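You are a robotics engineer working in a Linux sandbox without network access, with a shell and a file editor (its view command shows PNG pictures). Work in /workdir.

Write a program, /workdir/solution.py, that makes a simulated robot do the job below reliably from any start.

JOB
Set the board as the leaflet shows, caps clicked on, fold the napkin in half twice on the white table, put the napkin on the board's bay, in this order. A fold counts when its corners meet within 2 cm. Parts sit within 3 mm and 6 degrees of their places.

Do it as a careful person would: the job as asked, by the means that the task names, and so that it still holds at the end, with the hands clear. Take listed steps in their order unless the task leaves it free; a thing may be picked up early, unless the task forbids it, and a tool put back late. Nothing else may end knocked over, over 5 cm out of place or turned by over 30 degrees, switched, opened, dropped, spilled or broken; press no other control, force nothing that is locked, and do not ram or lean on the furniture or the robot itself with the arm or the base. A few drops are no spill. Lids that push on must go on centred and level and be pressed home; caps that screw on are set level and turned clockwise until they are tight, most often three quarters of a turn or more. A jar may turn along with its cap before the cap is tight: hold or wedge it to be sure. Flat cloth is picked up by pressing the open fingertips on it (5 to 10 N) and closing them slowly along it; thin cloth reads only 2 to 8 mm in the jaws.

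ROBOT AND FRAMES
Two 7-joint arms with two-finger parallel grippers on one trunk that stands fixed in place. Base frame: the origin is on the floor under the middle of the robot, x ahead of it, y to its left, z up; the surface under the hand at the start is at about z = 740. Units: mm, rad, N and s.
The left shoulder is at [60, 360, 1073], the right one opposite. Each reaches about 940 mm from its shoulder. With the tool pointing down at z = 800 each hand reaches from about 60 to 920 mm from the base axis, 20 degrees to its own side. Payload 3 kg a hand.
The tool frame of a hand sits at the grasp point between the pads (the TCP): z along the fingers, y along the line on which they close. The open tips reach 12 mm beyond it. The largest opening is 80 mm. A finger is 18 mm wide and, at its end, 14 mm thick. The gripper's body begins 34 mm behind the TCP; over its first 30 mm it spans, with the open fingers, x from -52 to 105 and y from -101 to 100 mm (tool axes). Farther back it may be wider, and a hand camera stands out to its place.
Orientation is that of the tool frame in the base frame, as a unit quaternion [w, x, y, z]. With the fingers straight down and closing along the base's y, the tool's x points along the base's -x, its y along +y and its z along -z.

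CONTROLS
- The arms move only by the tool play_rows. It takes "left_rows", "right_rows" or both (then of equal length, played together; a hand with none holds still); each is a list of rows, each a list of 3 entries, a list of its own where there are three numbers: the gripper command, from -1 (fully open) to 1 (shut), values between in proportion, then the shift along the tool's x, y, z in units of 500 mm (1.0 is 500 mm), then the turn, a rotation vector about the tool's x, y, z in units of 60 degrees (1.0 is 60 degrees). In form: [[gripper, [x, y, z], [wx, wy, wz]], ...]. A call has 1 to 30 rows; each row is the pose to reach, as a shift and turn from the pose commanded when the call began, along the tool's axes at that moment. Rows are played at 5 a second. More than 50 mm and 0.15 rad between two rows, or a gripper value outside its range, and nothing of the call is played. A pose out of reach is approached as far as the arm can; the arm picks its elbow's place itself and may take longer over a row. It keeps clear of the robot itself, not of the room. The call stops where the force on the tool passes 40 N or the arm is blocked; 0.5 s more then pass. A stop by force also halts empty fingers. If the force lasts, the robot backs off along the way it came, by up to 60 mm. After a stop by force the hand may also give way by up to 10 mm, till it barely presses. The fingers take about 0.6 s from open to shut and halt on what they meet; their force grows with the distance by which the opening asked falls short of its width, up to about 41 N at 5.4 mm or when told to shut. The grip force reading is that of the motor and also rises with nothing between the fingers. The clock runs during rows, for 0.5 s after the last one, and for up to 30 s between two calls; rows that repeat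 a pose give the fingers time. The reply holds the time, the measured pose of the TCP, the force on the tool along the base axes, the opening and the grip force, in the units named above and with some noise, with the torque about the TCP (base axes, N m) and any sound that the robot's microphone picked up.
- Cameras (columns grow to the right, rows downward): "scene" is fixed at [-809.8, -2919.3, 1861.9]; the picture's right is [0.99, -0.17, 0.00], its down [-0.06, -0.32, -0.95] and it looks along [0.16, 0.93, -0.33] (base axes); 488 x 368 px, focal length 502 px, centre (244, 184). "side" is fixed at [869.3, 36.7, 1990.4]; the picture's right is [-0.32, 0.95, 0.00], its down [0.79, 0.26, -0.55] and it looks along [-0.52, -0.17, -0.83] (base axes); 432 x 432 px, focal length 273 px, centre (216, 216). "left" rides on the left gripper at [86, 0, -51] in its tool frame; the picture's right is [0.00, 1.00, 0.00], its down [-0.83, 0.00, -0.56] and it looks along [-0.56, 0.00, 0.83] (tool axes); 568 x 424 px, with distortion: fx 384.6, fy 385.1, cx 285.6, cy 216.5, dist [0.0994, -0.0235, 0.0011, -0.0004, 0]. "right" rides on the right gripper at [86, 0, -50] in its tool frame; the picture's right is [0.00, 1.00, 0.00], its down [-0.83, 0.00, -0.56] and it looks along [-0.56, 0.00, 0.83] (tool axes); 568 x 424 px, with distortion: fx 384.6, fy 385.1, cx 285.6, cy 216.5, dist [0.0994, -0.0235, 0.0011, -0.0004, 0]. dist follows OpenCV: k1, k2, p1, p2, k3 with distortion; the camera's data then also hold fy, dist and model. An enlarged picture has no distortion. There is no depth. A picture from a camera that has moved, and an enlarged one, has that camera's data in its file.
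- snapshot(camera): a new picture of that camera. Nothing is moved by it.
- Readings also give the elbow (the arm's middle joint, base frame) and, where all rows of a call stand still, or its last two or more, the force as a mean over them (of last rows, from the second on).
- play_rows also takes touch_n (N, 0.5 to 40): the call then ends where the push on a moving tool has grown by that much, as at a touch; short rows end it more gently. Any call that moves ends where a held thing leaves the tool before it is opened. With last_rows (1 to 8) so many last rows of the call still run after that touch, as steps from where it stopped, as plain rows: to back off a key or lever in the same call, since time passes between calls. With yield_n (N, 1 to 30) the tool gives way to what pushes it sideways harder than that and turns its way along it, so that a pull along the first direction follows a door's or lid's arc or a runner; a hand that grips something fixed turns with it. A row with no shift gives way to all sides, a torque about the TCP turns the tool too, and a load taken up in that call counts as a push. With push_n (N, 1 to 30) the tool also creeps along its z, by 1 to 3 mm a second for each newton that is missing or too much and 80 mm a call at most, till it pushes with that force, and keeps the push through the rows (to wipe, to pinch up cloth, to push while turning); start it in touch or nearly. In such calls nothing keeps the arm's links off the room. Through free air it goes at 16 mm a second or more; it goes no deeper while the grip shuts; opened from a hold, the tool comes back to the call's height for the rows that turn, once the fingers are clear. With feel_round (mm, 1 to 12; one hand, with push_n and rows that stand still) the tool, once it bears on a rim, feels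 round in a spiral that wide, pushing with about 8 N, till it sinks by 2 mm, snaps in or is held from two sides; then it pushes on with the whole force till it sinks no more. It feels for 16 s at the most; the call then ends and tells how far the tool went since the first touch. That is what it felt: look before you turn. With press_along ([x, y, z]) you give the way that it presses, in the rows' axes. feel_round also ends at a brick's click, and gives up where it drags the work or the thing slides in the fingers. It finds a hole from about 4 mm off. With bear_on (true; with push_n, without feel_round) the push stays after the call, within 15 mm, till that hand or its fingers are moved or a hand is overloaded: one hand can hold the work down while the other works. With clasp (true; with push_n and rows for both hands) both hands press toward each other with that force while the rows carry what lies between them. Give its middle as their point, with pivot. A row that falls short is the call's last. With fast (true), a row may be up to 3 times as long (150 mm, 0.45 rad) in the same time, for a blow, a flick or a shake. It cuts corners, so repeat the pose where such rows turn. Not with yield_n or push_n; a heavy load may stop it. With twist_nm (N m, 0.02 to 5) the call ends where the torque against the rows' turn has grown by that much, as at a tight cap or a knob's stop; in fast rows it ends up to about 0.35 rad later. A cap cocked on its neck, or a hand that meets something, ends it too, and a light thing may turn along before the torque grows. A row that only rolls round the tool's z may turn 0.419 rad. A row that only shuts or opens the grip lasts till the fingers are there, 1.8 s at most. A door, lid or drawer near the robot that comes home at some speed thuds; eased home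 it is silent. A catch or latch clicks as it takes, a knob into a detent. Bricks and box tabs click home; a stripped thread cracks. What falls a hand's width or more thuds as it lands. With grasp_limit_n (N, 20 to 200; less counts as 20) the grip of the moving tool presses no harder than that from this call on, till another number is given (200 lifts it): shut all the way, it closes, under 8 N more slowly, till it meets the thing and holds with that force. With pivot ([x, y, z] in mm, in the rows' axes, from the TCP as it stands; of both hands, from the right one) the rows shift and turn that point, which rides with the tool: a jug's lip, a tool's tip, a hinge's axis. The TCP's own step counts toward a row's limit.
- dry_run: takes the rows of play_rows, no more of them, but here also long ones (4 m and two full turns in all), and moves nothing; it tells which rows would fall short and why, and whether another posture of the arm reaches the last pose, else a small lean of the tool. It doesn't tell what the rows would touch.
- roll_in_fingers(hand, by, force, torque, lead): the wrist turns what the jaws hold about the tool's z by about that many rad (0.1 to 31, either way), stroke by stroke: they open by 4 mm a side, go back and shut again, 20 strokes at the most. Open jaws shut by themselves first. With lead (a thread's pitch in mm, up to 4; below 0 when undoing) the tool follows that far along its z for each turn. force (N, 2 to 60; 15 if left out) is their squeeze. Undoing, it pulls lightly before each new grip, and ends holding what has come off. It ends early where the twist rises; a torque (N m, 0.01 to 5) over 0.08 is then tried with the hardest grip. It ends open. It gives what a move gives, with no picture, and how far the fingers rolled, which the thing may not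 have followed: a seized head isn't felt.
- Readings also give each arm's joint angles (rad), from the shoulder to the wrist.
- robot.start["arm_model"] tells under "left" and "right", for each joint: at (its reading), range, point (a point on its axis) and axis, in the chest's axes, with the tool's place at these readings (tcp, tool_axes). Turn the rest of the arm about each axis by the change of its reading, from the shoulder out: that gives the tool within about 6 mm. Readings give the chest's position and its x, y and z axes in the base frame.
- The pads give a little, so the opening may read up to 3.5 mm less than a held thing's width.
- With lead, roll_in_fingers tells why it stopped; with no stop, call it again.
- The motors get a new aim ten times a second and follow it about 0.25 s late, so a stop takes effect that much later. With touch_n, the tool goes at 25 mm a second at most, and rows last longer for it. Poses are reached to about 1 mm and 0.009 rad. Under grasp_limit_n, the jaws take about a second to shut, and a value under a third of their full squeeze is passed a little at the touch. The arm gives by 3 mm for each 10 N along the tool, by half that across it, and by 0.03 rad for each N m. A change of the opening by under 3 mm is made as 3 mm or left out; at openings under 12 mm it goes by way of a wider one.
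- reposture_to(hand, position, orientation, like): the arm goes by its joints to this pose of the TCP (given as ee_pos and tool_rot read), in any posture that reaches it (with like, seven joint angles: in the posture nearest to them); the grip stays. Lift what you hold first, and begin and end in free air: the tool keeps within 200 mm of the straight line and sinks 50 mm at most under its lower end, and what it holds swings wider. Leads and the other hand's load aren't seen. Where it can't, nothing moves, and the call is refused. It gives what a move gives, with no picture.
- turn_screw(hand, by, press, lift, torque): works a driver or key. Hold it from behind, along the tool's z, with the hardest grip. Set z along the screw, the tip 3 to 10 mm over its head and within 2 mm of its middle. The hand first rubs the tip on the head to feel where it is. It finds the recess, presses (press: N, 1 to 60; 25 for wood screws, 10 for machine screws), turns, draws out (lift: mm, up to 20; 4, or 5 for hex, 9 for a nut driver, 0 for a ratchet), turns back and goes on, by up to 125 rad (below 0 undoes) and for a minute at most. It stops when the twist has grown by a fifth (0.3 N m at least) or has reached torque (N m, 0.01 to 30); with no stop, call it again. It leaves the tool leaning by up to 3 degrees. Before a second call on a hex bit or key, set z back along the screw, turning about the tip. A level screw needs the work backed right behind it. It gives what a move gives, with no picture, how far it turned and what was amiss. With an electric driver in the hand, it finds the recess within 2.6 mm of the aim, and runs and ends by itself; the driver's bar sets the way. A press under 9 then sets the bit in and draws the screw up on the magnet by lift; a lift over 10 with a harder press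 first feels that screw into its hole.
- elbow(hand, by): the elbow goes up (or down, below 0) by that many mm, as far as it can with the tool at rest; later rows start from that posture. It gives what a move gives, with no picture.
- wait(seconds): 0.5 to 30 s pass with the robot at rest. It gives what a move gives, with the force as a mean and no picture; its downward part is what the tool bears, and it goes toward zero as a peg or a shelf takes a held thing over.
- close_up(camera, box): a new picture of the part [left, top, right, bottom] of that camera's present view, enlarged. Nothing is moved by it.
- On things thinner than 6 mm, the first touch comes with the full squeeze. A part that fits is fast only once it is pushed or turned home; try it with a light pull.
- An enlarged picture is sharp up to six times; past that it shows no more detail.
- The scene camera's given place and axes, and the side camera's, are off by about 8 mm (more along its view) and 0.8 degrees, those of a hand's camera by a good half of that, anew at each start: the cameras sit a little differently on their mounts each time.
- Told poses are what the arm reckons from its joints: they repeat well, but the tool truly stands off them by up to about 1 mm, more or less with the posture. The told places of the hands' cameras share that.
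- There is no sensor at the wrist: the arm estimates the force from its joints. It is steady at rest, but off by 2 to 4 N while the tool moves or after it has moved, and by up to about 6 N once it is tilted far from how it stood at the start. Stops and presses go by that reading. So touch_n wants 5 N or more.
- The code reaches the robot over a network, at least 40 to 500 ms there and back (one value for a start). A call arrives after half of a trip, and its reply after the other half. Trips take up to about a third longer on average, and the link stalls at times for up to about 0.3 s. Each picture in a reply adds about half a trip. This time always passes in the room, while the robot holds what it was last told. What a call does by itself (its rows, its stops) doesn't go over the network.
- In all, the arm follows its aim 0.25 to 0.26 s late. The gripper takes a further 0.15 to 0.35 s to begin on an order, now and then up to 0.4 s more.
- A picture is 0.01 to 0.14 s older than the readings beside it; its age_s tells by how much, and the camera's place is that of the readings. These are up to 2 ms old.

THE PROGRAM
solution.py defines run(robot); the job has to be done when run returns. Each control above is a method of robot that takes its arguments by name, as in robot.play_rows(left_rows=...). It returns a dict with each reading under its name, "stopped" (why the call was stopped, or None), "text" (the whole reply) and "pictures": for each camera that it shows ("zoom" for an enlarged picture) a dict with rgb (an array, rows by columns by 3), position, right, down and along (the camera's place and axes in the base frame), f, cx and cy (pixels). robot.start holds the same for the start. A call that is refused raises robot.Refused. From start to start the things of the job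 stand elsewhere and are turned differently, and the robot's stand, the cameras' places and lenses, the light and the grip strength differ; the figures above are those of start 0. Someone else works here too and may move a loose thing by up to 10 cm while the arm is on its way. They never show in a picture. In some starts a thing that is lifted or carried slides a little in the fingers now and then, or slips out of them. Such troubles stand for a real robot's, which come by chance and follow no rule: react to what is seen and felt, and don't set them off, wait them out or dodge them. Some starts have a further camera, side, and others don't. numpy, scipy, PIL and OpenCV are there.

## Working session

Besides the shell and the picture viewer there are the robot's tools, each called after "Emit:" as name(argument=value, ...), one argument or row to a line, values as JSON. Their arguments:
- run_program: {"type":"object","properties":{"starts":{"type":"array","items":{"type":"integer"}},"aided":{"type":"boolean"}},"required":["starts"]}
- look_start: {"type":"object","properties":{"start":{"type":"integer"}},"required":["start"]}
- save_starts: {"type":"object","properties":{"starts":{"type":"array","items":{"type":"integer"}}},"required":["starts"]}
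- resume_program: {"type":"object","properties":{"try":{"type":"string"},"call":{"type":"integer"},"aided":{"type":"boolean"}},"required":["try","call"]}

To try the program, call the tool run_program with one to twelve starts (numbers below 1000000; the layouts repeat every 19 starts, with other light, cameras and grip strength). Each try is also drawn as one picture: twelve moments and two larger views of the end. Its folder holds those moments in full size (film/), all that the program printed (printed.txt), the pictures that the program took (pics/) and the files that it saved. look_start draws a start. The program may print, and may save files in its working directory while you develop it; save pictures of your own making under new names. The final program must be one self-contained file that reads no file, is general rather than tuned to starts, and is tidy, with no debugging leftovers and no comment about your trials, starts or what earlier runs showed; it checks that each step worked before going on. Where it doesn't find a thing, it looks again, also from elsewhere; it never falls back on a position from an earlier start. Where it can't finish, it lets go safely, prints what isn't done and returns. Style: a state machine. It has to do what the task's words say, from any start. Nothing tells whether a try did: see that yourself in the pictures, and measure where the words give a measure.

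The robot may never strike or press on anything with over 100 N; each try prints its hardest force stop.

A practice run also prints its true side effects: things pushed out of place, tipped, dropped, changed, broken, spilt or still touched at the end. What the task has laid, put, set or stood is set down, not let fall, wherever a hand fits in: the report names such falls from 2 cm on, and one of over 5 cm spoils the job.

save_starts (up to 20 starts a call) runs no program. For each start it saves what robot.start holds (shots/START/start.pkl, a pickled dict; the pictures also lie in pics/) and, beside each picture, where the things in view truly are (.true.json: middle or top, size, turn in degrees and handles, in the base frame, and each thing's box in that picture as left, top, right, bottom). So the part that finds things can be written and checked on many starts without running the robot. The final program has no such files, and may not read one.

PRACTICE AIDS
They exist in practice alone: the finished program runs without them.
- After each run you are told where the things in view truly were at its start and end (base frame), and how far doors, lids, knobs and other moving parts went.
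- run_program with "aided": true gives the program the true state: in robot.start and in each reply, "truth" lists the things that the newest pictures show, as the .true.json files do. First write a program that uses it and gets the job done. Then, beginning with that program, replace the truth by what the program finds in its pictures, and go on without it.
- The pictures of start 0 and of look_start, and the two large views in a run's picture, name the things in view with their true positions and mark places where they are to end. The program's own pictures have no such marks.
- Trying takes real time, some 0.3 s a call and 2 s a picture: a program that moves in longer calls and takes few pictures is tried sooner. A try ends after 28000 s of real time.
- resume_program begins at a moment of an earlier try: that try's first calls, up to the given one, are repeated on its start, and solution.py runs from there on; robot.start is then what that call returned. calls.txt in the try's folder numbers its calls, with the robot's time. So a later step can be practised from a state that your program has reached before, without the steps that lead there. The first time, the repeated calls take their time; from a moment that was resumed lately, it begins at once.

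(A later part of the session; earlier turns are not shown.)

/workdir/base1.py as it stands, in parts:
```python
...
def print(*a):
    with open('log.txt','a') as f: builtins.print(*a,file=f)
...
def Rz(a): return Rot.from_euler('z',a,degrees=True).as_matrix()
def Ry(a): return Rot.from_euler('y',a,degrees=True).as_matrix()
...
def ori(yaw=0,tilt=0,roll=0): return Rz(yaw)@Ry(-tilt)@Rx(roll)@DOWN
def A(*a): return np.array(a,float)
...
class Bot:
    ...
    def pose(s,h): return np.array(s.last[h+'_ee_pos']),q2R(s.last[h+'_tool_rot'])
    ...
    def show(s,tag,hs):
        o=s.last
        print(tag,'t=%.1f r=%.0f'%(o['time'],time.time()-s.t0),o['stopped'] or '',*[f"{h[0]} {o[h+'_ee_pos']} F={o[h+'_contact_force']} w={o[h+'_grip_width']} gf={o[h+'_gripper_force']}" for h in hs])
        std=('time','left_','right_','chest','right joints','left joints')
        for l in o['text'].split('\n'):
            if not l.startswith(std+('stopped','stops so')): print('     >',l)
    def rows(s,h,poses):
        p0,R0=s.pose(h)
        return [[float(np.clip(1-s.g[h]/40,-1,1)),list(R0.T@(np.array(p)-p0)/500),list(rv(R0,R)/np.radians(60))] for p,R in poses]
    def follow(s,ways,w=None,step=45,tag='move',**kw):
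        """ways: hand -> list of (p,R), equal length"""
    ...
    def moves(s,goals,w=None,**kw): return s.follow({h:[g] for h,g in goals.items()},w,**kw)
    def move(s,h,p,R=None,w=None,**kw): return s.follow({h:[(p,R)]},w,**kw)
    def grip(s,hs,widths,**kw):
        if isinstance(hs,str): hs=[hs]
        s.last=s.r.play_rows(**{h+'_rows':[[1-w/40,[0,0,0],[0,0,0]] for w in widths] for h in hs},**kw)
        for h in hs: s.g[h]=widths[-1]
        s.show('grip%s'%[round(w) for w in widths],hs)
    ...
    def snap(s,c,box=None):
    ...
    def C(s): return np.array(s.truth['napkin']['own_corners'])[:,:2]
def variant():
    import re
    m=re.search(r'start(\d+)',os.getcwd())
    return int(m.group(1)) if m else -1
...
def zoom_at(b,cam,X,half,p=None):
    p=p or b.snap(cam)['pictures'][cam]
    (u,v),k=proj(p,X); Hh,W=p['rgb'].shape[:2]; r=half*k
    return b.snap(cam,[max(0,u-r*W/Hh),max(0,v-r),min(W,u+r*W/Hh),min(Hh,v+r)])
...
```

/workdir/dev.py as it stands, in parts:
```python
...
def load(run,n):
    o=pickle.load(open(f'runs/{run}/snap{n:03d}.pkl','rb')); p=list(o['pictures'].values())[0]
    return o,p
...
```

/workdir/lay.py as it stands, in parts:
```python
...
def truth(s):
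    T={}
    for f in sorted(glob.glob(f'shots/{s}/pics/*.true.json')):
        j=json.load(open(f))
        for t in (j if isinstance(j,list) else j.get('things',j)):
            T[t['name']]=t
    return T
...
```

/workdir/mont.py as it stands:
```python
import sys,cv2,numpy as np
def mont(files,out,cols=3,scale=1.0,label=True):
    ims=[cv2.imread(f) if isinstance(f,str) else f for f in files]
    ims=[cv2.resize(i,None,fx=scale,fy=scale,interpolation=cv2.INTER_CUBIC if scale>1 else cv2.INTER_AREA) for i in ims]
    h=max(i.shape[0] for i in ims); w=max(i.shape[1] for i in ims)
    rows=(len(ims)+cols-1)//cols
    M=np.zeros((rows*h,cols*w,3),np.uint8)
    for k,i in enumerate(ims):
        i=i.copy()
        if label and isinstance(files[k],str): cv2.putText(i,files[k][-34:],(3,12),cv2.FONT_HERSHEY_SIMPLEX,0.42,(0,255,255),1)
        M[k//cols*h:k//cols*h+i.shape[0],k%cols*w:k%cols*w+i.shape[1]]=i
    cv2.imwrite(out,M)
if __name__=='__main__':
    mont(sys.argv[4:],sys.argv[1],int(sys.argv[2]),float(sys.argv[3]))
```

View /workdir/v/a.png

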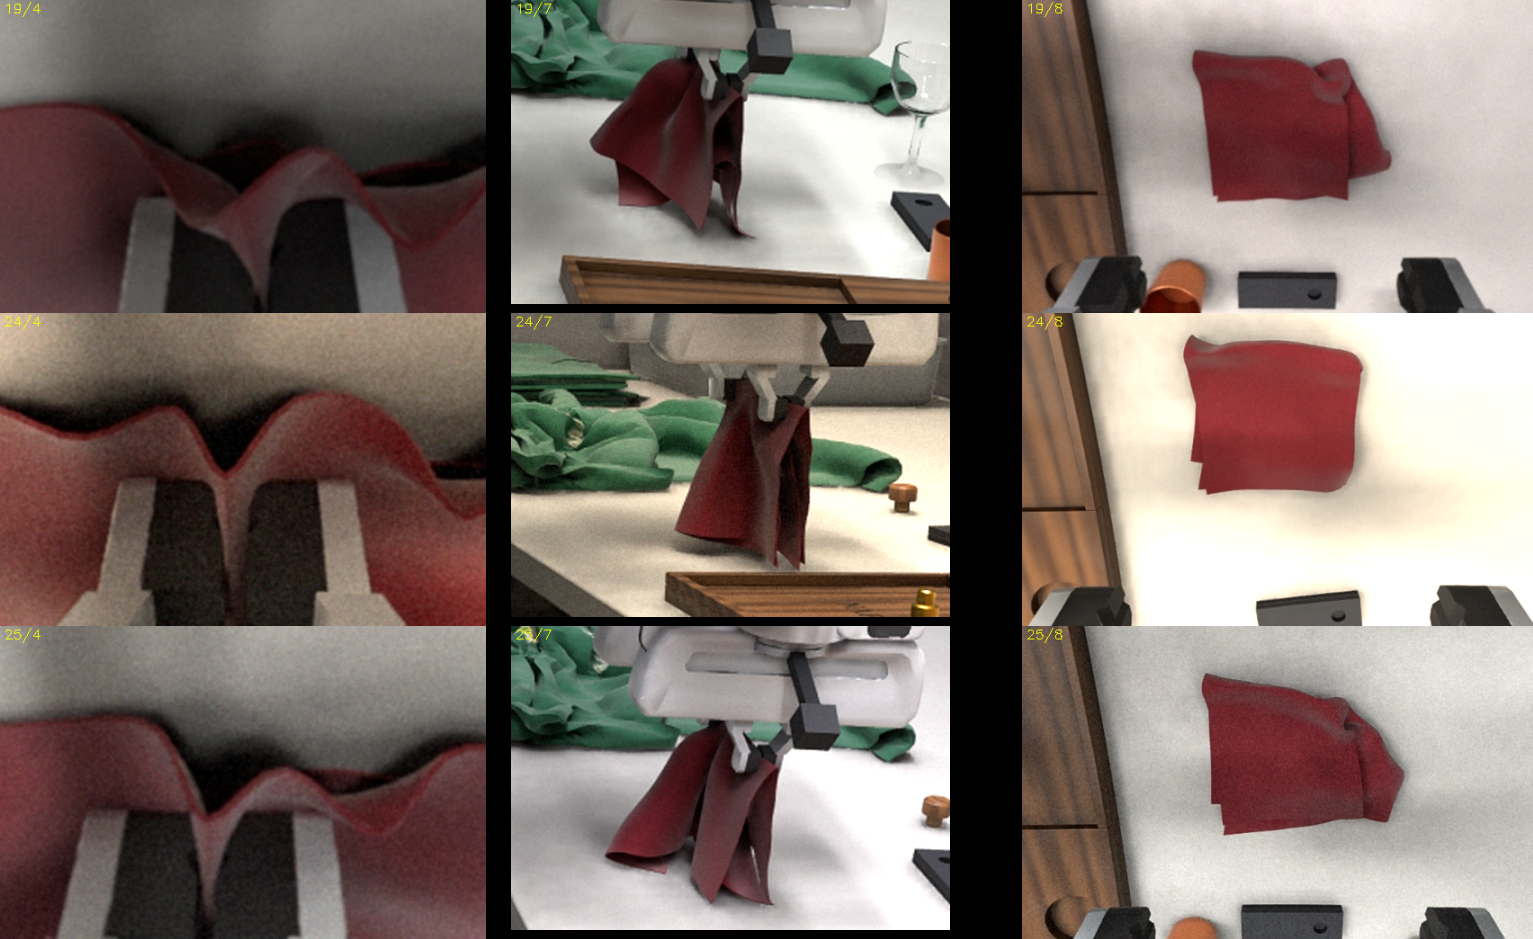

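View /workdir/v/b.png

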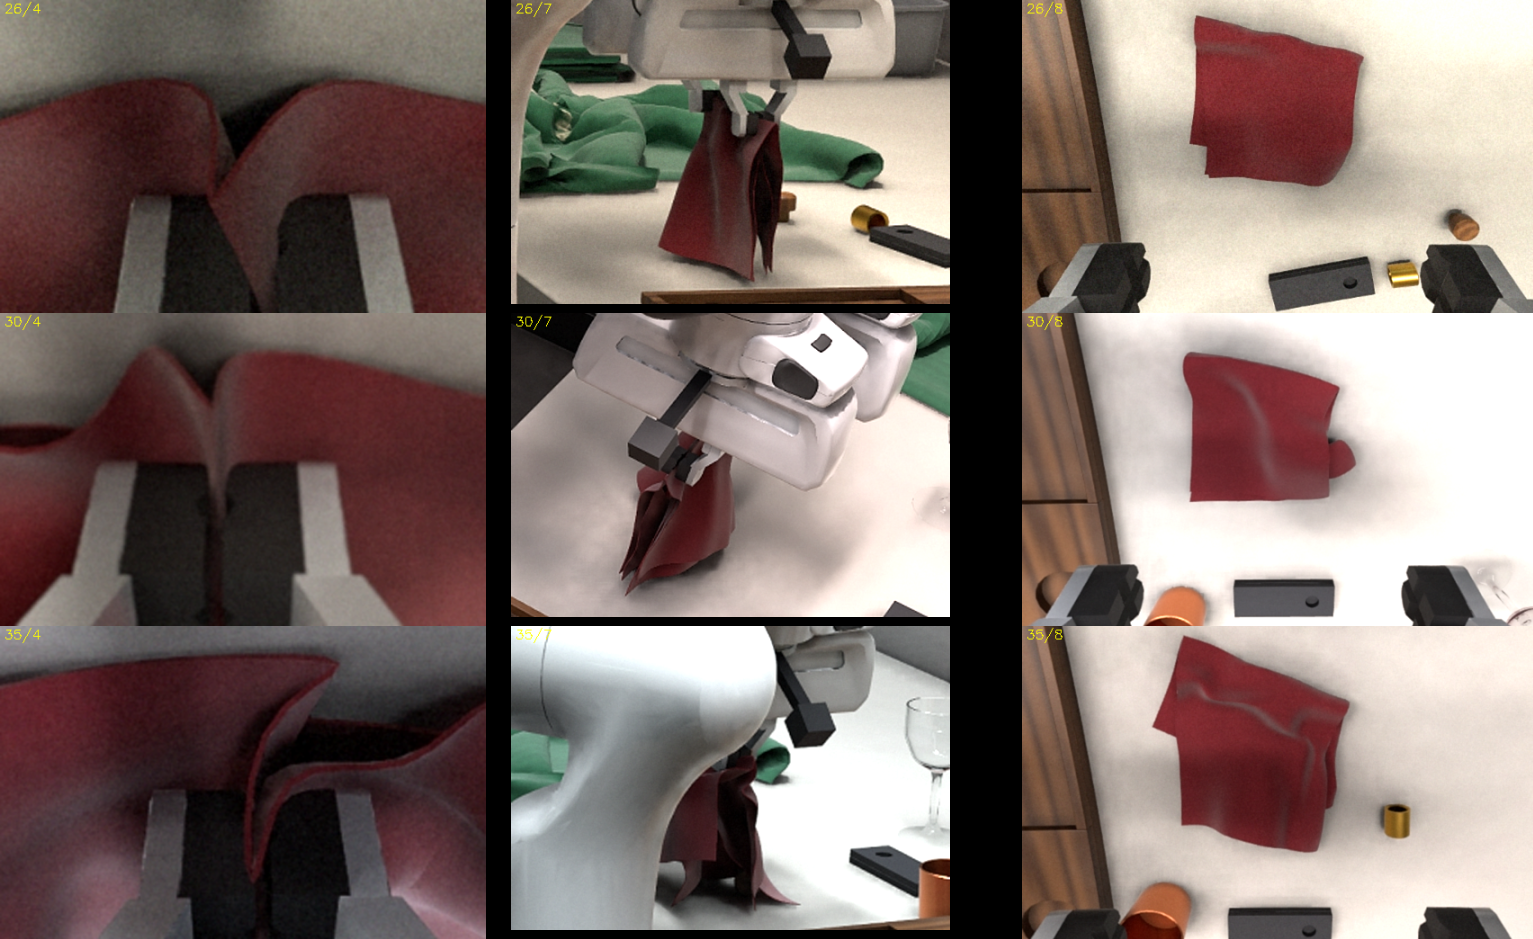

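```bash
cd /workdir
cat runs/012_start24/calls.txt | sed -n 14,24p; cat > exp.py <<'EOF'
def main(b):
    b.snap('left'); C=b.C()
    y0=C[:,1].max(); xm=C[:,0].mean()
    b.move('right',[xm,y0-200,900],ori(45))
    b.move('right',[xm,y0-175,835],ori(90,42))
    p=b.snap('right')['pictures']['right']
    R=ori(-90,0)
    b.move('left',[xm,y0+30,880],R)
    for dx,w,f,ins in [(0,50,10,11),(0,58,20,11),(10,50,10,11)]:
        print('TRIAL',dx,w,f)
        b.snap('right'); C=b.C(); y0=C[:,1].max(); xm=C[:,0].mean()
        g=[xm+dx,y0+ins]
        b.move('left',[*g,775],R,w); b.move('left',[*g,760],R,step=8); b.move('left',[*g,754],R,step=3)
        b.grip('left',[w]*4,push_n=f)
        X=[g[0],y0,757]
        for ww in (36,22,12,0):
            b.grip('left',[ww,ww],push_n=f); zoom_at(b,'right',X,30,p)
        b.move('left',[*g,770],R,step=5); zoom_at(b,'right',X,30,p)
        b.move('left',[*g,755],R,step=5)
        b.grip('left',[14,26,38,w+2],push_n=5)
        b.move('left',[*g,775],R,step=12); zoom_at(b,'right',X,30,p)
EOF
cat base1.py exp.py > solution.py
```

```text
14 28.6 s play_rows
15 32.3 s play_rows
16 35.4 s play_rows
17 35.5 s snapshot
18 38.7 s play_rows
19 40.0 s play_rows
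20 41.0 s play_rows
21 42.5 s play_rows
22 44.0 s play_rows
23 49.9 s play_rows
24 51.6 s play_rows
```

Emit:
resume_program(
  try="runs/012_start24",
  call=17,
  aided=true,
)

```text
start 24: the program ran to its end; ended at 110 s after 62 calls; force stops 0; side effects: none; picture: runs/013_start24/film.png
truly, at the start (base frame, mm): small martini glass middle [817.0, 171.0, 796.0], turned 115.0 degrees; copper cup middle [769.0, -1.0, 761.0], turned -139.0 degrees; olive dish middle [547.0, -333.0, 753.0], turned -118.0 degrees; vermouth atomiser middle [438.0, -355.0, 778.0], turned -178.0 degrees; small carafe middle [777.0, -99.0, 784.0], turned 155.0 degrees; carafe stopper middle [727.0, 289.0, 752.0], turned 71.0 degrees; atomiser cap middle [782.0, 162.0, 752.0], turned 30.0 degrees; napkin middle [517.0, 113.0, 740.0], its own corners [[362.0, 224.0, 741.0], [402.0, -32.0, 742.0], [662.0, 5.0, 741.0], [622.0, 262.0, 741.0]], 100% lying open; white table top [725.0, 410.0, 740.0], turned 90.0 degrees; board's bay top [500.0, -160.0, 753.0], turned -90.0 degrees; martini board middle [565.0, -160.0, 751.0], turned -90.0 degrees; small holder middle [717.0, 124.0, 746.0], turned -83.0 degrees; plum bitters bottle middle [657.0, -495.0, 792.0], turned 12.0 degrees; leaflet middle [937.0, -104.0, 873.0], turned -94.0 degrees; lemon bitters bottle middle [575.0, -495.0, 792.0], turned 12.0 degrees; orange bitters bottle middle [740.0, -495.0, 792.0], turned 0.0 degrees
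truly, at the end (base frame, mm): small martini glass middle [817.0, 171.0, 796.0], turned 115.0 degrees; copper cup middle [769.0, -1.0, 761.0], turned -139.0 degrees; olive dish middle [547.0, -333.0, 753.0], turned -118.0 degrees; vermouth atomiser middle [438.0, -355.0, 778.0], turned -178.0 degrees; small carafe middle [777.0, -99.0, 784.0], turned 155.0 degrees; carafe stopper middle [727.0, 289.0, 752.0], turned 71.0 degrees; atomiser cap middle [782.0, 162.0, 752.0], turned 30.0 degrees; napkin middle [524.0, 76.0, 744.0], its own corners [[647.0, 12.0, 741.0], [409.0, 16.0, 741.0], [431.0, -5.0, 741.0], [630.0, 40.0, 752.0]], 49% lying open; white table top [725.0, 410.0, 740.0], turned 90.0 degrees; board's bay top [500.0, -160.0, 753.0], turned -90.0 degrees; martini board middle [565.0, -160.0, 751.0], turned -90.0 degrees; small holder middle [717.0, 124.0, 746.0], turned -83.0 degrees; lemon bitters bottle middle [575.0, -495.0, 792.0], turned 12.0 degrees; plum bitters bottle middle [657.0, -495.0, 792.0], turned 12.0 degrees; leaflet middle [937.0, -104.0, 873.0], turned -94.0 degrees; orange bitters bottle middle [740.0, -495.0, 792.0], turned 0.0 degrees
```

```bash
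cd /workdir && cat > lg.sh <<'EOF'
#!/bin/bash
cat runs/$1/log.txt | grep -E "${2:-.}" | sed -E 's/ \[[0-9.-]+, [0-9.-]+, ([0-9.]+)\] F=\[[0-9.-]+, [0-9.-]+, / z=\1 F=/g; s/ r=[0-9]+//' | cut -c1-${3:-170}
EOF
chmod +x lg.sh; ./lg.sh 013_start24 'TRIAL|grip|snap|>|Error'; python3 - <<'EOF'
from dev import *
from mont import mont
import glob
ims=[]
for f in sorted(glob.glob('runs/013_start24/snap*.pkl')):
    o=pickle.load(open(f,'rb'))
    if 'zoom' in o['pictures']:
        im=o['pictures']['zoom']['rgb'][60:380,:,::-1]; im=(255*(im/255.)**0.6).astype(np.uint8).copy()
        cv2.putText(im,f[-7:-4]+' w=%.1f'%o['state']['left_grip_width'],(4,18),0,0.6,(0,255,255),2); ims.append(im)
ims=[ims[j*6+i] for i in range(6) for j in range(3)]
mont(ims,'v/a.png',3,0.8)
EOF
```

```text
   snap 1 left [[651, 28, 741], [391, 31, 741], [389, 26, 742], [648, 30, 742]] 757.0 0.54
   snap 2 right [[651, 28, 741], [391, 31, 741], [389, 26, 742], [648, 30, 742]] 757.0 0.54
TRIAL 0 50 10
   snap 3 right [[651, 28, 741], [391, 31, 741], [389, 26, 742], [648, 30, 742]] 757.0 0.54
grip[50, 50, 50, 50] t=48.6  l z=753.7 F=10.0] w=50.1 gf=0.6
grip[36, 36] t=50.5  l z=753.7 F=10.1] w=34.7 gf=1.7
   snap 4 right [[643, 22, 741], [400, 25, 741], [399, 20, 742], [640, 24, 742]] 757.0 0.5
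grip[22, 22] t=52.5  l z=753.8 F=9.4] w=21.8 gf=0.0
   snap 5 right [[643, 22, 741], [401, 24, 741], [409, 13, 741], [630, 19, 742]] 757.0 0.5
grip[12, 12] t=54.2  l z=753.7 F=11.5] w=12.2 gf=1.1
   snap 6 right [[643, 22, 741], [402, 24, 741], [415, 9, 741], [625, 15, 742]] 759.0 0.5
grip[0, 0] t=56.3  l z=753.5 F=10.3] w=2.0 gf=37.8
   snap 7 right [[644, 23, 741], [402, 24, 741], [418, 7, 741], [624, 14, 742]] 758.0 0.5
   snap 8 right [[647, 24, 741], [400, 25, 741], [416, 7, 741], [628, 15, 742]] 769.0 0.52
grip[14, 26, 38, 52] t=61.3  l z=753.8 F=5.2] w=51.7 gf=0.0
   snap 9 right [[653, 28, 741], [393, 29, 741], [405, 12, 741], [637, 19, 742]] 757.0 0.52
TRIAL 0 58 20
   snap 10 right [[653, 28, 741], [393, 29, 741], [405, 12, 741], [637, 19, 742]] 757.0 0.52
grip[58, 58, 58, 58] t=68.1  l z=753.4 F=20.8] w=58.0 gf=0.1
grip[36, 36] t=70.0  l z=753.6 F=20.5] w=35.8 gf=1.9
   snap 11 right [[643, 22, 741], [409, 21, 741], [420, 6, 741], [626, 14, 742]] 770.0 0.48
grip[22, 22] t=72.1  l z=753.6 F=21.1] w=20.7 gf=1.9
   snap 12 right [[634, 17, 741], [419, 17, 741], [430, 3, 741], [617, 11, 742]] 771.0 0.46
grip[12, 12] t=73.7  l z=753.6 F=20.1] w=11.8 gf=4.5
   snap 13 right [[629, 15, 741], [423, 14, 741], [438, 1, 741], [611, 10, 742]] 771.0 0.45
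grip[0, 0] t=79.8  l z=753.6 F=20.1] w=3.5 gf=7.6
   snap 14 right [[629, 15, 741], [423, 14, 741], [442, -1, 741], [608, 9, 742]] 772.0 0.45
   snap 15 right [[629, 14, 741], [418, 17, 741], [437, 0, 741], [609, 8, 742]] 780.0 0.47
grip[14, 26, 38, 60] t=84.8  l z=753.9 F=3.5] w=60.2 gf=0.1
   snap 16 right [[645, 19, 741], [404, 21, 741], [423, 2, 741], [626, 12, 742]] 771.0 0.5
TRIAL 10 50 10
   snap 17 right [[645, 19, 741], [404, 21, 741], [423, 2, 741], [626, 12, 742]] 771.0 0.5
grip[50, 50, 50, 50] t=91.4  l z=753.7 F=8.7] w=50.3 gf=0.5
grip[36, 36] t=92.9  l z=753.7 F=10.0] w=34.7 gf=0.0
   snap 18 right [[635, 14, 741], [411, 17, 741], [432, -2, 741], [617, 8, 742]] 771.0 0.49
grip[22, 22] t=95.0  l z=753.7 F=10.4] w=21.7 gf=2.2
   snap 19 right [[627, 10, 741], [418, 14, 741], [440, -4, 741], [610, 12, 741]] 767.0 0.46
grip[12, 12] t=96.8  l z=754.0 F=9.0] w=12.3 gf=1.1
   snap 20 right [[626, 8, 741], [423, 11, 741], [446, -7, 741], [610, 30, 758]] 773.0 0.45
grip[0, 0] t=103.0  l z=754.0 F=11.0] w=3.9 gf=5.9
   snap 21 right [[623, 5, 741], [428, 9, 741], [453, -8, 741], [604, 38, 762]] 774.0 0.43
   snap 22 right [[622, 3, 741], [431, 8, 741], [457, -10, 741], [607, 49, 750]] 782.0 0.43
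grip[14, 26, 38, 52] t=108.7  l z=753.7 F=5.4] w=51.5 gf=0.0
   snap 23 right [[647, 12, 741], [409, 16, 741], [431, -5, 741], [630, 40, 752]] 772.0 0.49
```

View /workdir/v/a.png

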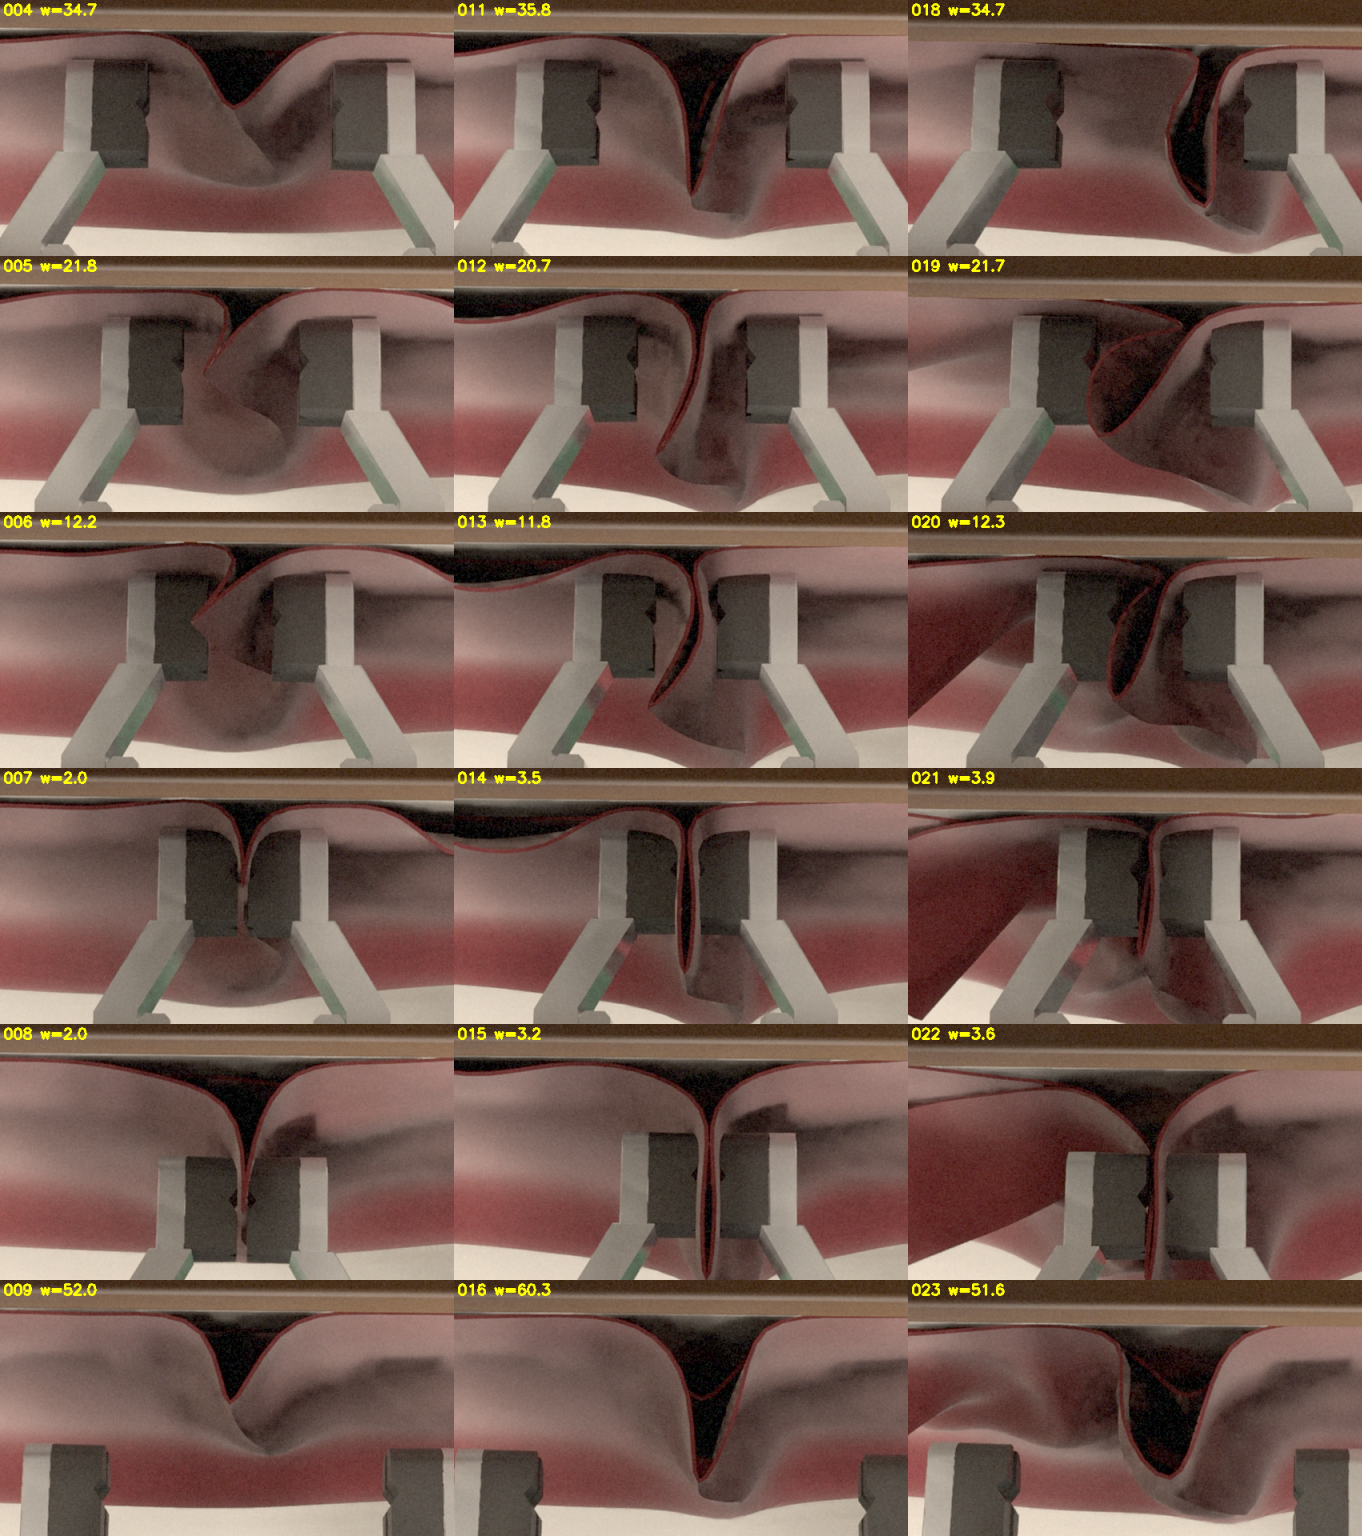

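```bash
cd /workdir
cat > exp_cloth.py <<'EOF'
def pair(c,yaw,half,z,tilts=(0,0),lyaw=-90,roll=0):
    u=Rz(yaw)[:2,1]; L=Rz(yaw)@Ry(roll)@Rz(-yaw)
    return {'right':([*(c-u*half),z],L@ori(yaw+90,tilts[0])),'left':([*(c+u*half),z],L@ori(yaw+lyaw,tilts[1]))}
def swing(b,a,e,n,w=None,rolls=(0,0),**k):
    a=[np.array(v,float) for v in a]; e=[np.array(v,float) for v in e]
    P=[pair(*[x+(y-x)*t for x,y in zip(a,e)],roll=rolls[0]+t*(rolls[1]-rolls[0]),**k) for t in np.linspace(0,1,n+1)[1:]]
    b.follow({h:[p[h] for p in P] for h in H},w)
def pinch(b,c,yaw,half,z,w,f,**k):
    b.moves(pair(c,yaw,half,800,**k),w)
    b.moves(pair(c,yaw,half,z+7,**k),step=20)
    b.moves(pair(c,yaw,half,z,**k),step=3)
    b.grip(H,[w]*4,push_n=f)
    b.grip(H,[0,0],push_n=f)
def look(b,c):
    b.moves({'left':([c[0]+10,c[1],960],ori(0,-15)),'right':([480,c[1]-400,1000],ori(0))},80)
    b.snap('left'); return b.C()
def side(b,tag,X,half=90):
    print('STAGE',tag); zoom_at(b,'scene',X,half,b.r.start['pictures']['scene'])
def fold1(b):
    B=np.array(b.truth['martini board']['centre'][:2]); C=b.C(); c=C.mean(0)
    nr,nl,fr,fl=[C[np.argmax((C-c)@d)] for d in([-1,-1],[-1,1],[1,-1],[1,1])]
    yaw=np.degrees(np.arctan2(*(fr+fl-nr-nl)[::-1]))
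    c=c+3.5*Rz(yaw)[:2,0]
    k=dict(lyaw=90); half=116; w=54
    b.moves({h:(b.pose(h)[0],ori(45)) for h in H})
    b.moves(pair(c,yaw,half+10,900,**k))
    pinch(b,c,yaw,half,753,w,10,**k)
    hang=131-w/2; top=752+hang+22
    swing(b,(c,yaw,half,753),(c,yaw,half,top),11,**k)
    end=B+A(-45,300); st=end-A(0,1.35*hang)
    swing(b,(c,yaw,half,top),(st,-90,half,top),20,**k)
    swing(b,(st,-90,half,top),(end,-90,half,758),18,**k)
    b.grip(H,[30,80,80])
    swing(b,(end,-90,half,758),(end,-90,half,900),4,**k)
    swing(b,(end,-90,half,900),(end,0,half+60,940),14,**k)
    print('STAGE fold1')
    return B,look(b,end-A(0,45))
def lay(b,end,half,floor,hang,zend,roll,k,at,tag):
    top=floor+12+hang+30; st=end+A(1.35*(top-floor-zend),0)
    swing(b,(*at[:2],half,at[2]),(*at[:2],half,top+10),12,**k)
    swing(b,(*at[:2],half,top+10),(st,0,half,top),12,**k)
    side(b,tag+' hang',[*st,top-60])
    swing(b,(st,0,half,top),(end,0,half,floor+zend),20,rolls=(0,roll),**k)
    side(b,tag+' laid',[*(end+A(50,0)),floor+20])
    b.grip(H,[30,70,70])
    swing(b,(end,0,half,floor+zend),(end,0,half,floor+120),4,rolls=(roll,0),**k)
    side(b,tag+' free',[*(end+A(50,0)),floor+20])
def main(b):
    P=PARAMS[variant()]; print(P)
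    B,C=fold1(b)
    o=np.argsort(C[:,0]); far=C[o[2:]]; near=C[o[:2]]
    yaw=np.degrees(np.arctan2(*(far.mean(0)-near.mean(0))[::-1])); ex,u=Rz(yaw)[:2,:2].T
    inner=(max(far@u)+max(near@u))/2; mid=C.mean(0)+P['bias']*ex
    r=mid+u*(inner-mid@u+P['ins']); l=mid+u*(125-P['lins'])
    m=(r+l)/2; half=np.linalg.norm(l-r)/2; print('half',half)
    k=dict(tilts=P['tilts']); w=P['w']
    b.moves(pair(m,yaw,half+80,870,**k),w)
    pinch(b,m,yaw,half,755,w,P['f'],**k)
    print('STAGE pinch2'); b.snap('right')
    hang=131-w/2; end=m-A(50,0)
    lay(b,end,half,740,hang,P['zend'],P['roll'],k,(m,yaw,755),'fold2')
    # re-grasp
    wr=P['wr']; anchor=end+A(P['anchor'],0); c0=anchor-A(wr/2,0)
    b.moves(pair(c0,0,half,790,**k),wr); b.moves(pair(c0,0,half,756,**k),step=6)
    b.grip(H,[wr]*3,push_n=P['fr'])
    side(b,'anchored',[*(end+A(50,0)),760])
    ws=np.linspace(wr,12,9)[1:]; rows={}
    for h in H:
        R=b.pose(h)[1]
        rows[h+'_rows']=[[1-x/40,list(R.T@A((wr-x)/2*P['follow'],0,0)/500),[0,0,0]] for x in np.repeat(ws,2)]
    b.last=b.r.play_rows(**rows,push_n=P['fr']); b.show('sweep',H)
    b.grip(H,[0,0],push_n=P['fr'])
    side(b,'regrasp',[*(end+A(50,0)),760])
    at=((b.pose('left')[0]+b.pose('right')[0])[:2]/2,0,756)
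    lay(b,B+A(-105,0),half,753,hang,P['zend'],P['roll'],k,at,'bay')
    b.moves(pair(B+A(-65,0),0,half+100,920,**k))
    b.moves({'right':([B[0]-55,B[1],960],ori(0,-15)),'left':([480,B[1]+400,1000],ori(0))},80)
    b.snap('right')
D=dict(bias=0,ins=15,lins=14,tilts=(4,8),w=58,f=22,zend=21,roll=0,wr=50,anchor=2,fr=8,follow=1)
EOF
cat > par.py <<'EOF'
PARAMS={38:D,43:{**D,'zend':32,'anchor':8},44:{**D,'zend':30,'roll':-25,'w':62,'anchor':14},36:{**D,'w':55,'f':26,'follow':0,'anchor':12,'fr':20}}
EOF
cat base1.py exp_cloth.py par.py > solution.py
```

```text
(no output)
```

Emit:
run_program(
  starts=[36,38,43,44],
  aided=true,
)

```text
start 36: the program ran to its end; ended at 94 s after 48 calls; force stops 2, the hardest at 40 N; side effects: none; picture: runs/014_start36/film.png
truly, at the start (base frame, mm): small martini glass middle [758.0, 90.0, 796.0], turned 47.0 degrees; copper cup middle [646.0, 294.0, 761.0], turned 114.0 degrees; olive dish middle [359.0, -368.0, 753.0], turned 112.0 degrees; vermouth atomiser middle [708.0, -418.0, 778.0], turned 26.0 degrees; small carafe middle [433.0, -362.0, 784.0], turned 0.0 degrees; carafe stopper middle [641.0, 171.0, 752.0], turned 93.0 degrees; atomiser cap middle [642.0, 218.0, 752.0], turned 118.0 degrees; napkin middle [461.0, 66.0, 740.0], its own corners [[313.0, 186.0, 741.0], [340.0, -73.0, 742.0], [601.0, -49.0, 741.0], [575.0, 209.0, 741.0]], 100% lying open; white table top [675.0, 360.0, 740.0], turned 90.0 degrees; board's bay top [450.0, -210.0, 753.0], turned -90.0 degrees; martini board middle [515.0, -210.0, 751.0], turned -90.0 degrees; small holder middle [660.0, 54.0, 746.0], turned -90.0 degrees; plum bitters bottle middle [607.0, -545.0, 792.0], turned 12.0 degrees; lemon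 bitters bottle middle [525.0, -545.0, 792.0], turned 12.0 degrees; orange bitters bottle middle [690.0, -545.0, 792.0], turned 0.0 degrees; leaflet middle [904.0, -194.0, 873.0], turned -91.0 degrees
truly, at the end (base frame, mm): small martini glass middle [758.0, 90.0, 796.0], turned 47.0 degrees; copper cup middle [646.0, 294.0, 761.0], turned 114.0 degrees; olive dish middle [359.0, -368.0, 753.0], turned 112.0 degrees; vermouth atomiser middle [708.0, -418.0, 778.0], turned 26.0 degrees; small carafe middle [431.0, -363.0, 784.0], turned -3.0 degrees; carafe stopper middle [641.0, 171.0, 752.0], turned 93.0 degrees; atomiser cap middle [642.0, 218.0, 752.0], turned 118.0 degrees; napkin middle [478.0, -27.0, 753.0], its own corners [[519.0, 101.0, 741.0], [508.0, 1.0, 741.0], [506.0, -104.0, 753.0], [559.0, -56.0, 743.0]], 28% lying open; board's bay top [450.0, -210.0, 753.0], turned -90.0 degrees; martini board middle [515.0, -210.0, 751.0], turned -90.0 degrees; small holder middle [660.0, 54.0, 746.0], turned -90.0 degrees; lemon bitters bottle middle [525.0, -545.0, 792.0], turned 12.0 degrees; plum bitters bottle middle [607.0, -545.0, 792.0], turned 12.0 degrees; green t-shirt middle [504.0, 551.0, 753.0], its own corners (two of the hem, then the upper outer ends) [[698.0, 326.0, 742.0], [699.0, 746.0, 741.0], [379.0, 805.0, 752.0], [394.0, 318.0, 776.0]], the middle of its top edge [367.0, 562.0, 743.0], 45% lying open; orange bitters bottle middle [690.0, -545.0, 792.0], turned 0.0 degrees

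start 38: the program ran to its end; ended at 98 s after 48 calls; force stops 0; side effects: none; picture: runs/014_start38/film.png
truly, at the start (base frame, mm): small martini glass middle [675.0, 222.0, 796.0], turned 63.0 degrees; copper cup middle [652.0, -3.0, 761.0], turned 176.0 degrees; olive dish middle [451.0, -311.0, 753.0], turned 174.0 degrees; vermouth atomiser middle [384.0, -330.0, 778.0], turned -99.0 degrees; small carafe middle [777.0, -339.0, 784.0], turned -33.0 degrees; carafe stopper middle [765.0, 179.0, 752.0], turned 30.0 degrees; atomiser cap middle [721.0, -190.0, 752.0], turned -12.0 degrees; napkin middle [478.0, 105.0, 740.0], its own corners [[345.0, 241.0, 741.0], [341.0, -19.0, 742.0], [604.0, -26.0, 741.0], [608.0, 234.0, 741.0]], 100% lying open; white table top [675.0, 410.0, 740.0], turned 90.0 degrees; board's bay top [450.0, -160.0, 753.0], turned -90.0 degrees; small holder middle [660.0, 104.0, 746.0], turned -90.0 degrees; martini board middle [515.0, -160.0, 751.0], turned -90.0 degrees; lemon bitters bottle middle [525.0, -495.0, 792.0], turned 12.0 degrees; plum bitters bottle middle [607.0, -495.0, 792.0], turned 12.0 degrees; orange dasher middle [464.0, -520.0, 772.0], turned 90.0 degrees; orange bitters bottle middle [690.0, -495.0, 792.0], turned 0.0 degrees
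truly, at the end (base frame, mm): small martini glass middle [675.0, 222.0, 796.0], turned 63.0 degrees; copper cup middle [652.0, -3.0, 761.0], turned 176.0 degrees; olive dish middle [451.0, -311.0, 753.0], turned 174.0 degrees; vermouth atomiser middle [384.0, -330.0, 778.0], turned -99.0 degrees; small carafe middle [777.0, -339.0, 784.0], turned -33.0 degrees; atomiser cap middle [721.0, -190.0, 752.0], turned -12.0 degrees; napkin middle [472.0, -178.0, 763.0], its own corners [[514.0, -255.0, 754.0], [519.0, -235.0, 754.0], [494.0, -255.0, 754.0], [487.0, -256.0, 753.0]], 26% lying open; white table top [675.0, 410.0, 740.0], turned 90.0 degrees; board's bay top [450.0, -160.0, 753.0], turned -90.0 degrees; martini board middle [515.0, -160.0, 751.0], turned -90.0 degrees; small holder middle [660.0, 104.0, 746.0], turned -90.0 degrees; lemon bitters bottle middle [525.0, -495.0, 792.0], turned 12.0 degrees; plum bitters bottle middle [607.0, -495.0, 792.0], turned 12.0 degrees; blue dust cap middle [412.0, -520.0, 757.0], turned 90.0 degrees; green t-shirt middle [504.0, 601.0, 753.0], its own corners (two of the hem, then the upper outer ends) [[698.0, 376.0, 742.0], [699.0, 796.0, 741.0], [379.0, 855.0, 752.0], [394.0, 368.0, 776.0]], the middle of its top edge [367.0, 612.0, 743.0], 45% lying open; orange bitters bottle middle [690.0, -495.0, 792.0], turned 0.0 degrees

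start 43: the program ran to its end; ended at 95 s after 48 calls; force stops 0; side effects: none; picture: runs/014_start43/film.png
truly, at the start (base frame, mm): small martini glass middle [817.0, 171.0, 796.0], turned 115.0 degrees; copper cup middle [769.0, -1.0, 761.0], turned -139.0 degrees; olive dish middle [547.0, -333.0, 753.0], turned -118.0 degrees; vermouth atomiser middle [438.0, -355.0, 778.0], turned -178.0 degrees; small carafe middle [777.0, -99.0, 784.0], turned 155.0 degrees; carafe stopper middle [727.0, 289.0, 752.0], turned 71.0 degrees; atomiser cap middle [782.0, 162.0, 752.0], turned 30.0 degrees; napkin middle [517.0, 113.0, 740.0], its own corners [[362.0, 224.0, 741.0], [402.0, -32.0, 742.0], [662.0, 5.0, 741.0], [622.0, 262.0, 741.0]], 100% lying open; white table top [725.0, 410.0, 740.0], turned 90.0 degrees; board's bay top [500.0, -160.0, 753.0], turned -90.0 degrees; small holder middle [717.0, 124.0, 746.0], turned -83.0 degrees; martini board middle [565.0, -160.0, 751.0], turned -90.0 degrees; lemon bitters bottle middle [575.0, -495.0, 792.0], turned 12.0 degrees; plum bitters bottle middle [657.0, -495.0, 792.0], turned 12.0 degrees; orange dasher middle [514.0, -520.0, 772.0], turned 90.0 degrees; green t-shirt middle [554.0, 601.0, 753.0], its own corners (two of the hem, then the upper outer ends) [[748.0, 376.0, 742.0], [749.0, 797.0, 741.0], [429.0, 855.0, 752.0], [444.0, 368.0, 776.0]], the middle of its top edge [417.0, 612.0, 743.0], 45% lying open
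truly, at the end (base frame, mm): small martini glass middle [817.0, 171.0, 796.0], turned 115.0 degrees; copper cup middle [769.0, -1.0, 761.0], turned -139.0 degrees; olive dish middle [547.0, -333.0, 753.0], turned -118.0 degrees; vermouth atomiser middle [438.0, -355.0, 778.0], turned -178.0 degrees; small carafe middle [777.0, -99.0, 784.0], turned 155.0 degrees; carafe stopper middle [727.0, 289.0, 752.0], turned 71.0 degrees; atomiser cap middle [782.0, 162.0, 752.0], turned 30.0 degrees; napkin middle [491.0, -159.0, 761.0], its own corners [[571.0, -216.0, 754.0], [561.0, -186.0, 754.0], [544.0, -197.0, 754.0], [554.0, -220.0, 754.0]], 28% lying open; white table top [725.0, 410.0, 740.0], turned 90.0 degrees; board's bay top [500.0, -160.0, 753.0], turned -90.0 degrees; martini board middle [565.0, -160.0, 751.0], turned -90.0 degrees; small holder middle [717.0, 124.0, 746.0], turned -83.0 degrees; lemon bitters bottle middle [575.0, -495.0, 792.0], turned 12.0 degrees; plum bitters bottle middle [657.0, -495.0, 792.0], turned 12.0 degrees; leaflet middle [937.0, -104.0, 873.0], turned -94.0 degrees; orange bitters bottle middle [740.0, -495.0, 792.0], turned 0.0 degrees

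start 44: the program ran to its end; ended at 98 s after 48 calls; force stops 0; side effects: none; picture: runs/014_start44/film.png
truly, at the start (base frame, mm): small martini glass middle [814.0, 233.0, 796.0], turned 113.0 degrees; copper cup middle [731.0, -47.0, 761.0], turned 79.0 degrees; olive dish middle [473.0, -387.0, 753.0], turned 62.0 degrees; vermouth atomiser middle [561.0, -405.0, 778.0], turned 94.0 degrees; small carafe middle [713.0, -374.0, 784.0], turned -126.0 degrees; carafe stopper middle [737.0, 184.0, 752.0], turned 158.0 degrees; atomiser cap middle [798.0, 13.0, 752.0], turned -44.0 degrees; napkin middle [521.0, 95.0, 740.0], its own corners [[396.0, 239.0, 741.0], [377.0, -20.0, 742.0], [639.0, -42.0, 741.0], [658.0, 217.0, 741.0]], 100% lying open; white table top [725.0, 360.0, 740.0], turned 90.0 degrees; board's bay top [500.0, -210.0, 753.0], turned -90.0 degrees; martini board middle [565.0, -210.0, 751.0], turned -90.0 degrees; lemon bitters bottle middle [575.0, -545.0, 792.0], turned 12.0 degrees; small holder middle [710.0, 54.0, 746.0], turned -90.0 degrees; plum bitters bottle middle [657.0, -545.0, 792.0], turned 12.0 degrees; orange bitters bottle middle [740.0, -545.0, 792.0], turned 0.0 degrees; dasher holder middle [488.0, -695.0, 747.0], turned -90.0 degrees
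truly, at the end (base frame, mm): small martini glass middle [814.0, 233.0, 796.0], turned 113.0 degrees; copper cup middle [731.0, -47.0, 761.0], turned 79.0 degrees; olive dish middle [473.0, -387.0, 753.0], turned 62.0 degrees; vermouth atomiser middle [561.0, -405.0, 778.0], turned 94.0 degrees; small carafe middle [713.0, -374.0, 784.0], turned -126.0 degrees; carafe stopper middle [737.0, 184.0, 752.0], turned 158.0 degrees; napkin middle [509.0, -207.0, 757.0], its own corners [[590.0, -248.0, 754.0], [584.0, -259.0, 754.0], [565.0, -274.0, 754.0], [552.0, -268.0, 756.0]], 29% lying open; white table top [725.0, 360.0, 740.0], turned 90.0 degrees; board's bay top [497.0, -210.0, 753.0], turned -90.0 degrees; martini board middle [562.0, -210.0, 751.0], turned -90.0 degrees; small holder middle [710.0, 54.0, 746.0], turned -90.0 degrees; lemon bitters bottle middle [575.0, -545.0, 792.0], turned 12.0 degrees; plum bitters bottle middle [657.0, -545.0, 792.0], turned 12.0 degrees; orange bitters bottle middle [740.0, -545.0, 792.0], turned 0.0 degrees; green t-shirt middle [554.0, 551.0, 753.0], its own corners (two of the hem, then the upper outer ends) [[749.0, 326.0, 742.0], [749.0, 746.0, 741.0], [429.0, 805.0, 752.0], [444.0, 318.0, 776.0]], the middle of its top edge [417.0, 561.0, 743.0], 45% lying open
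```

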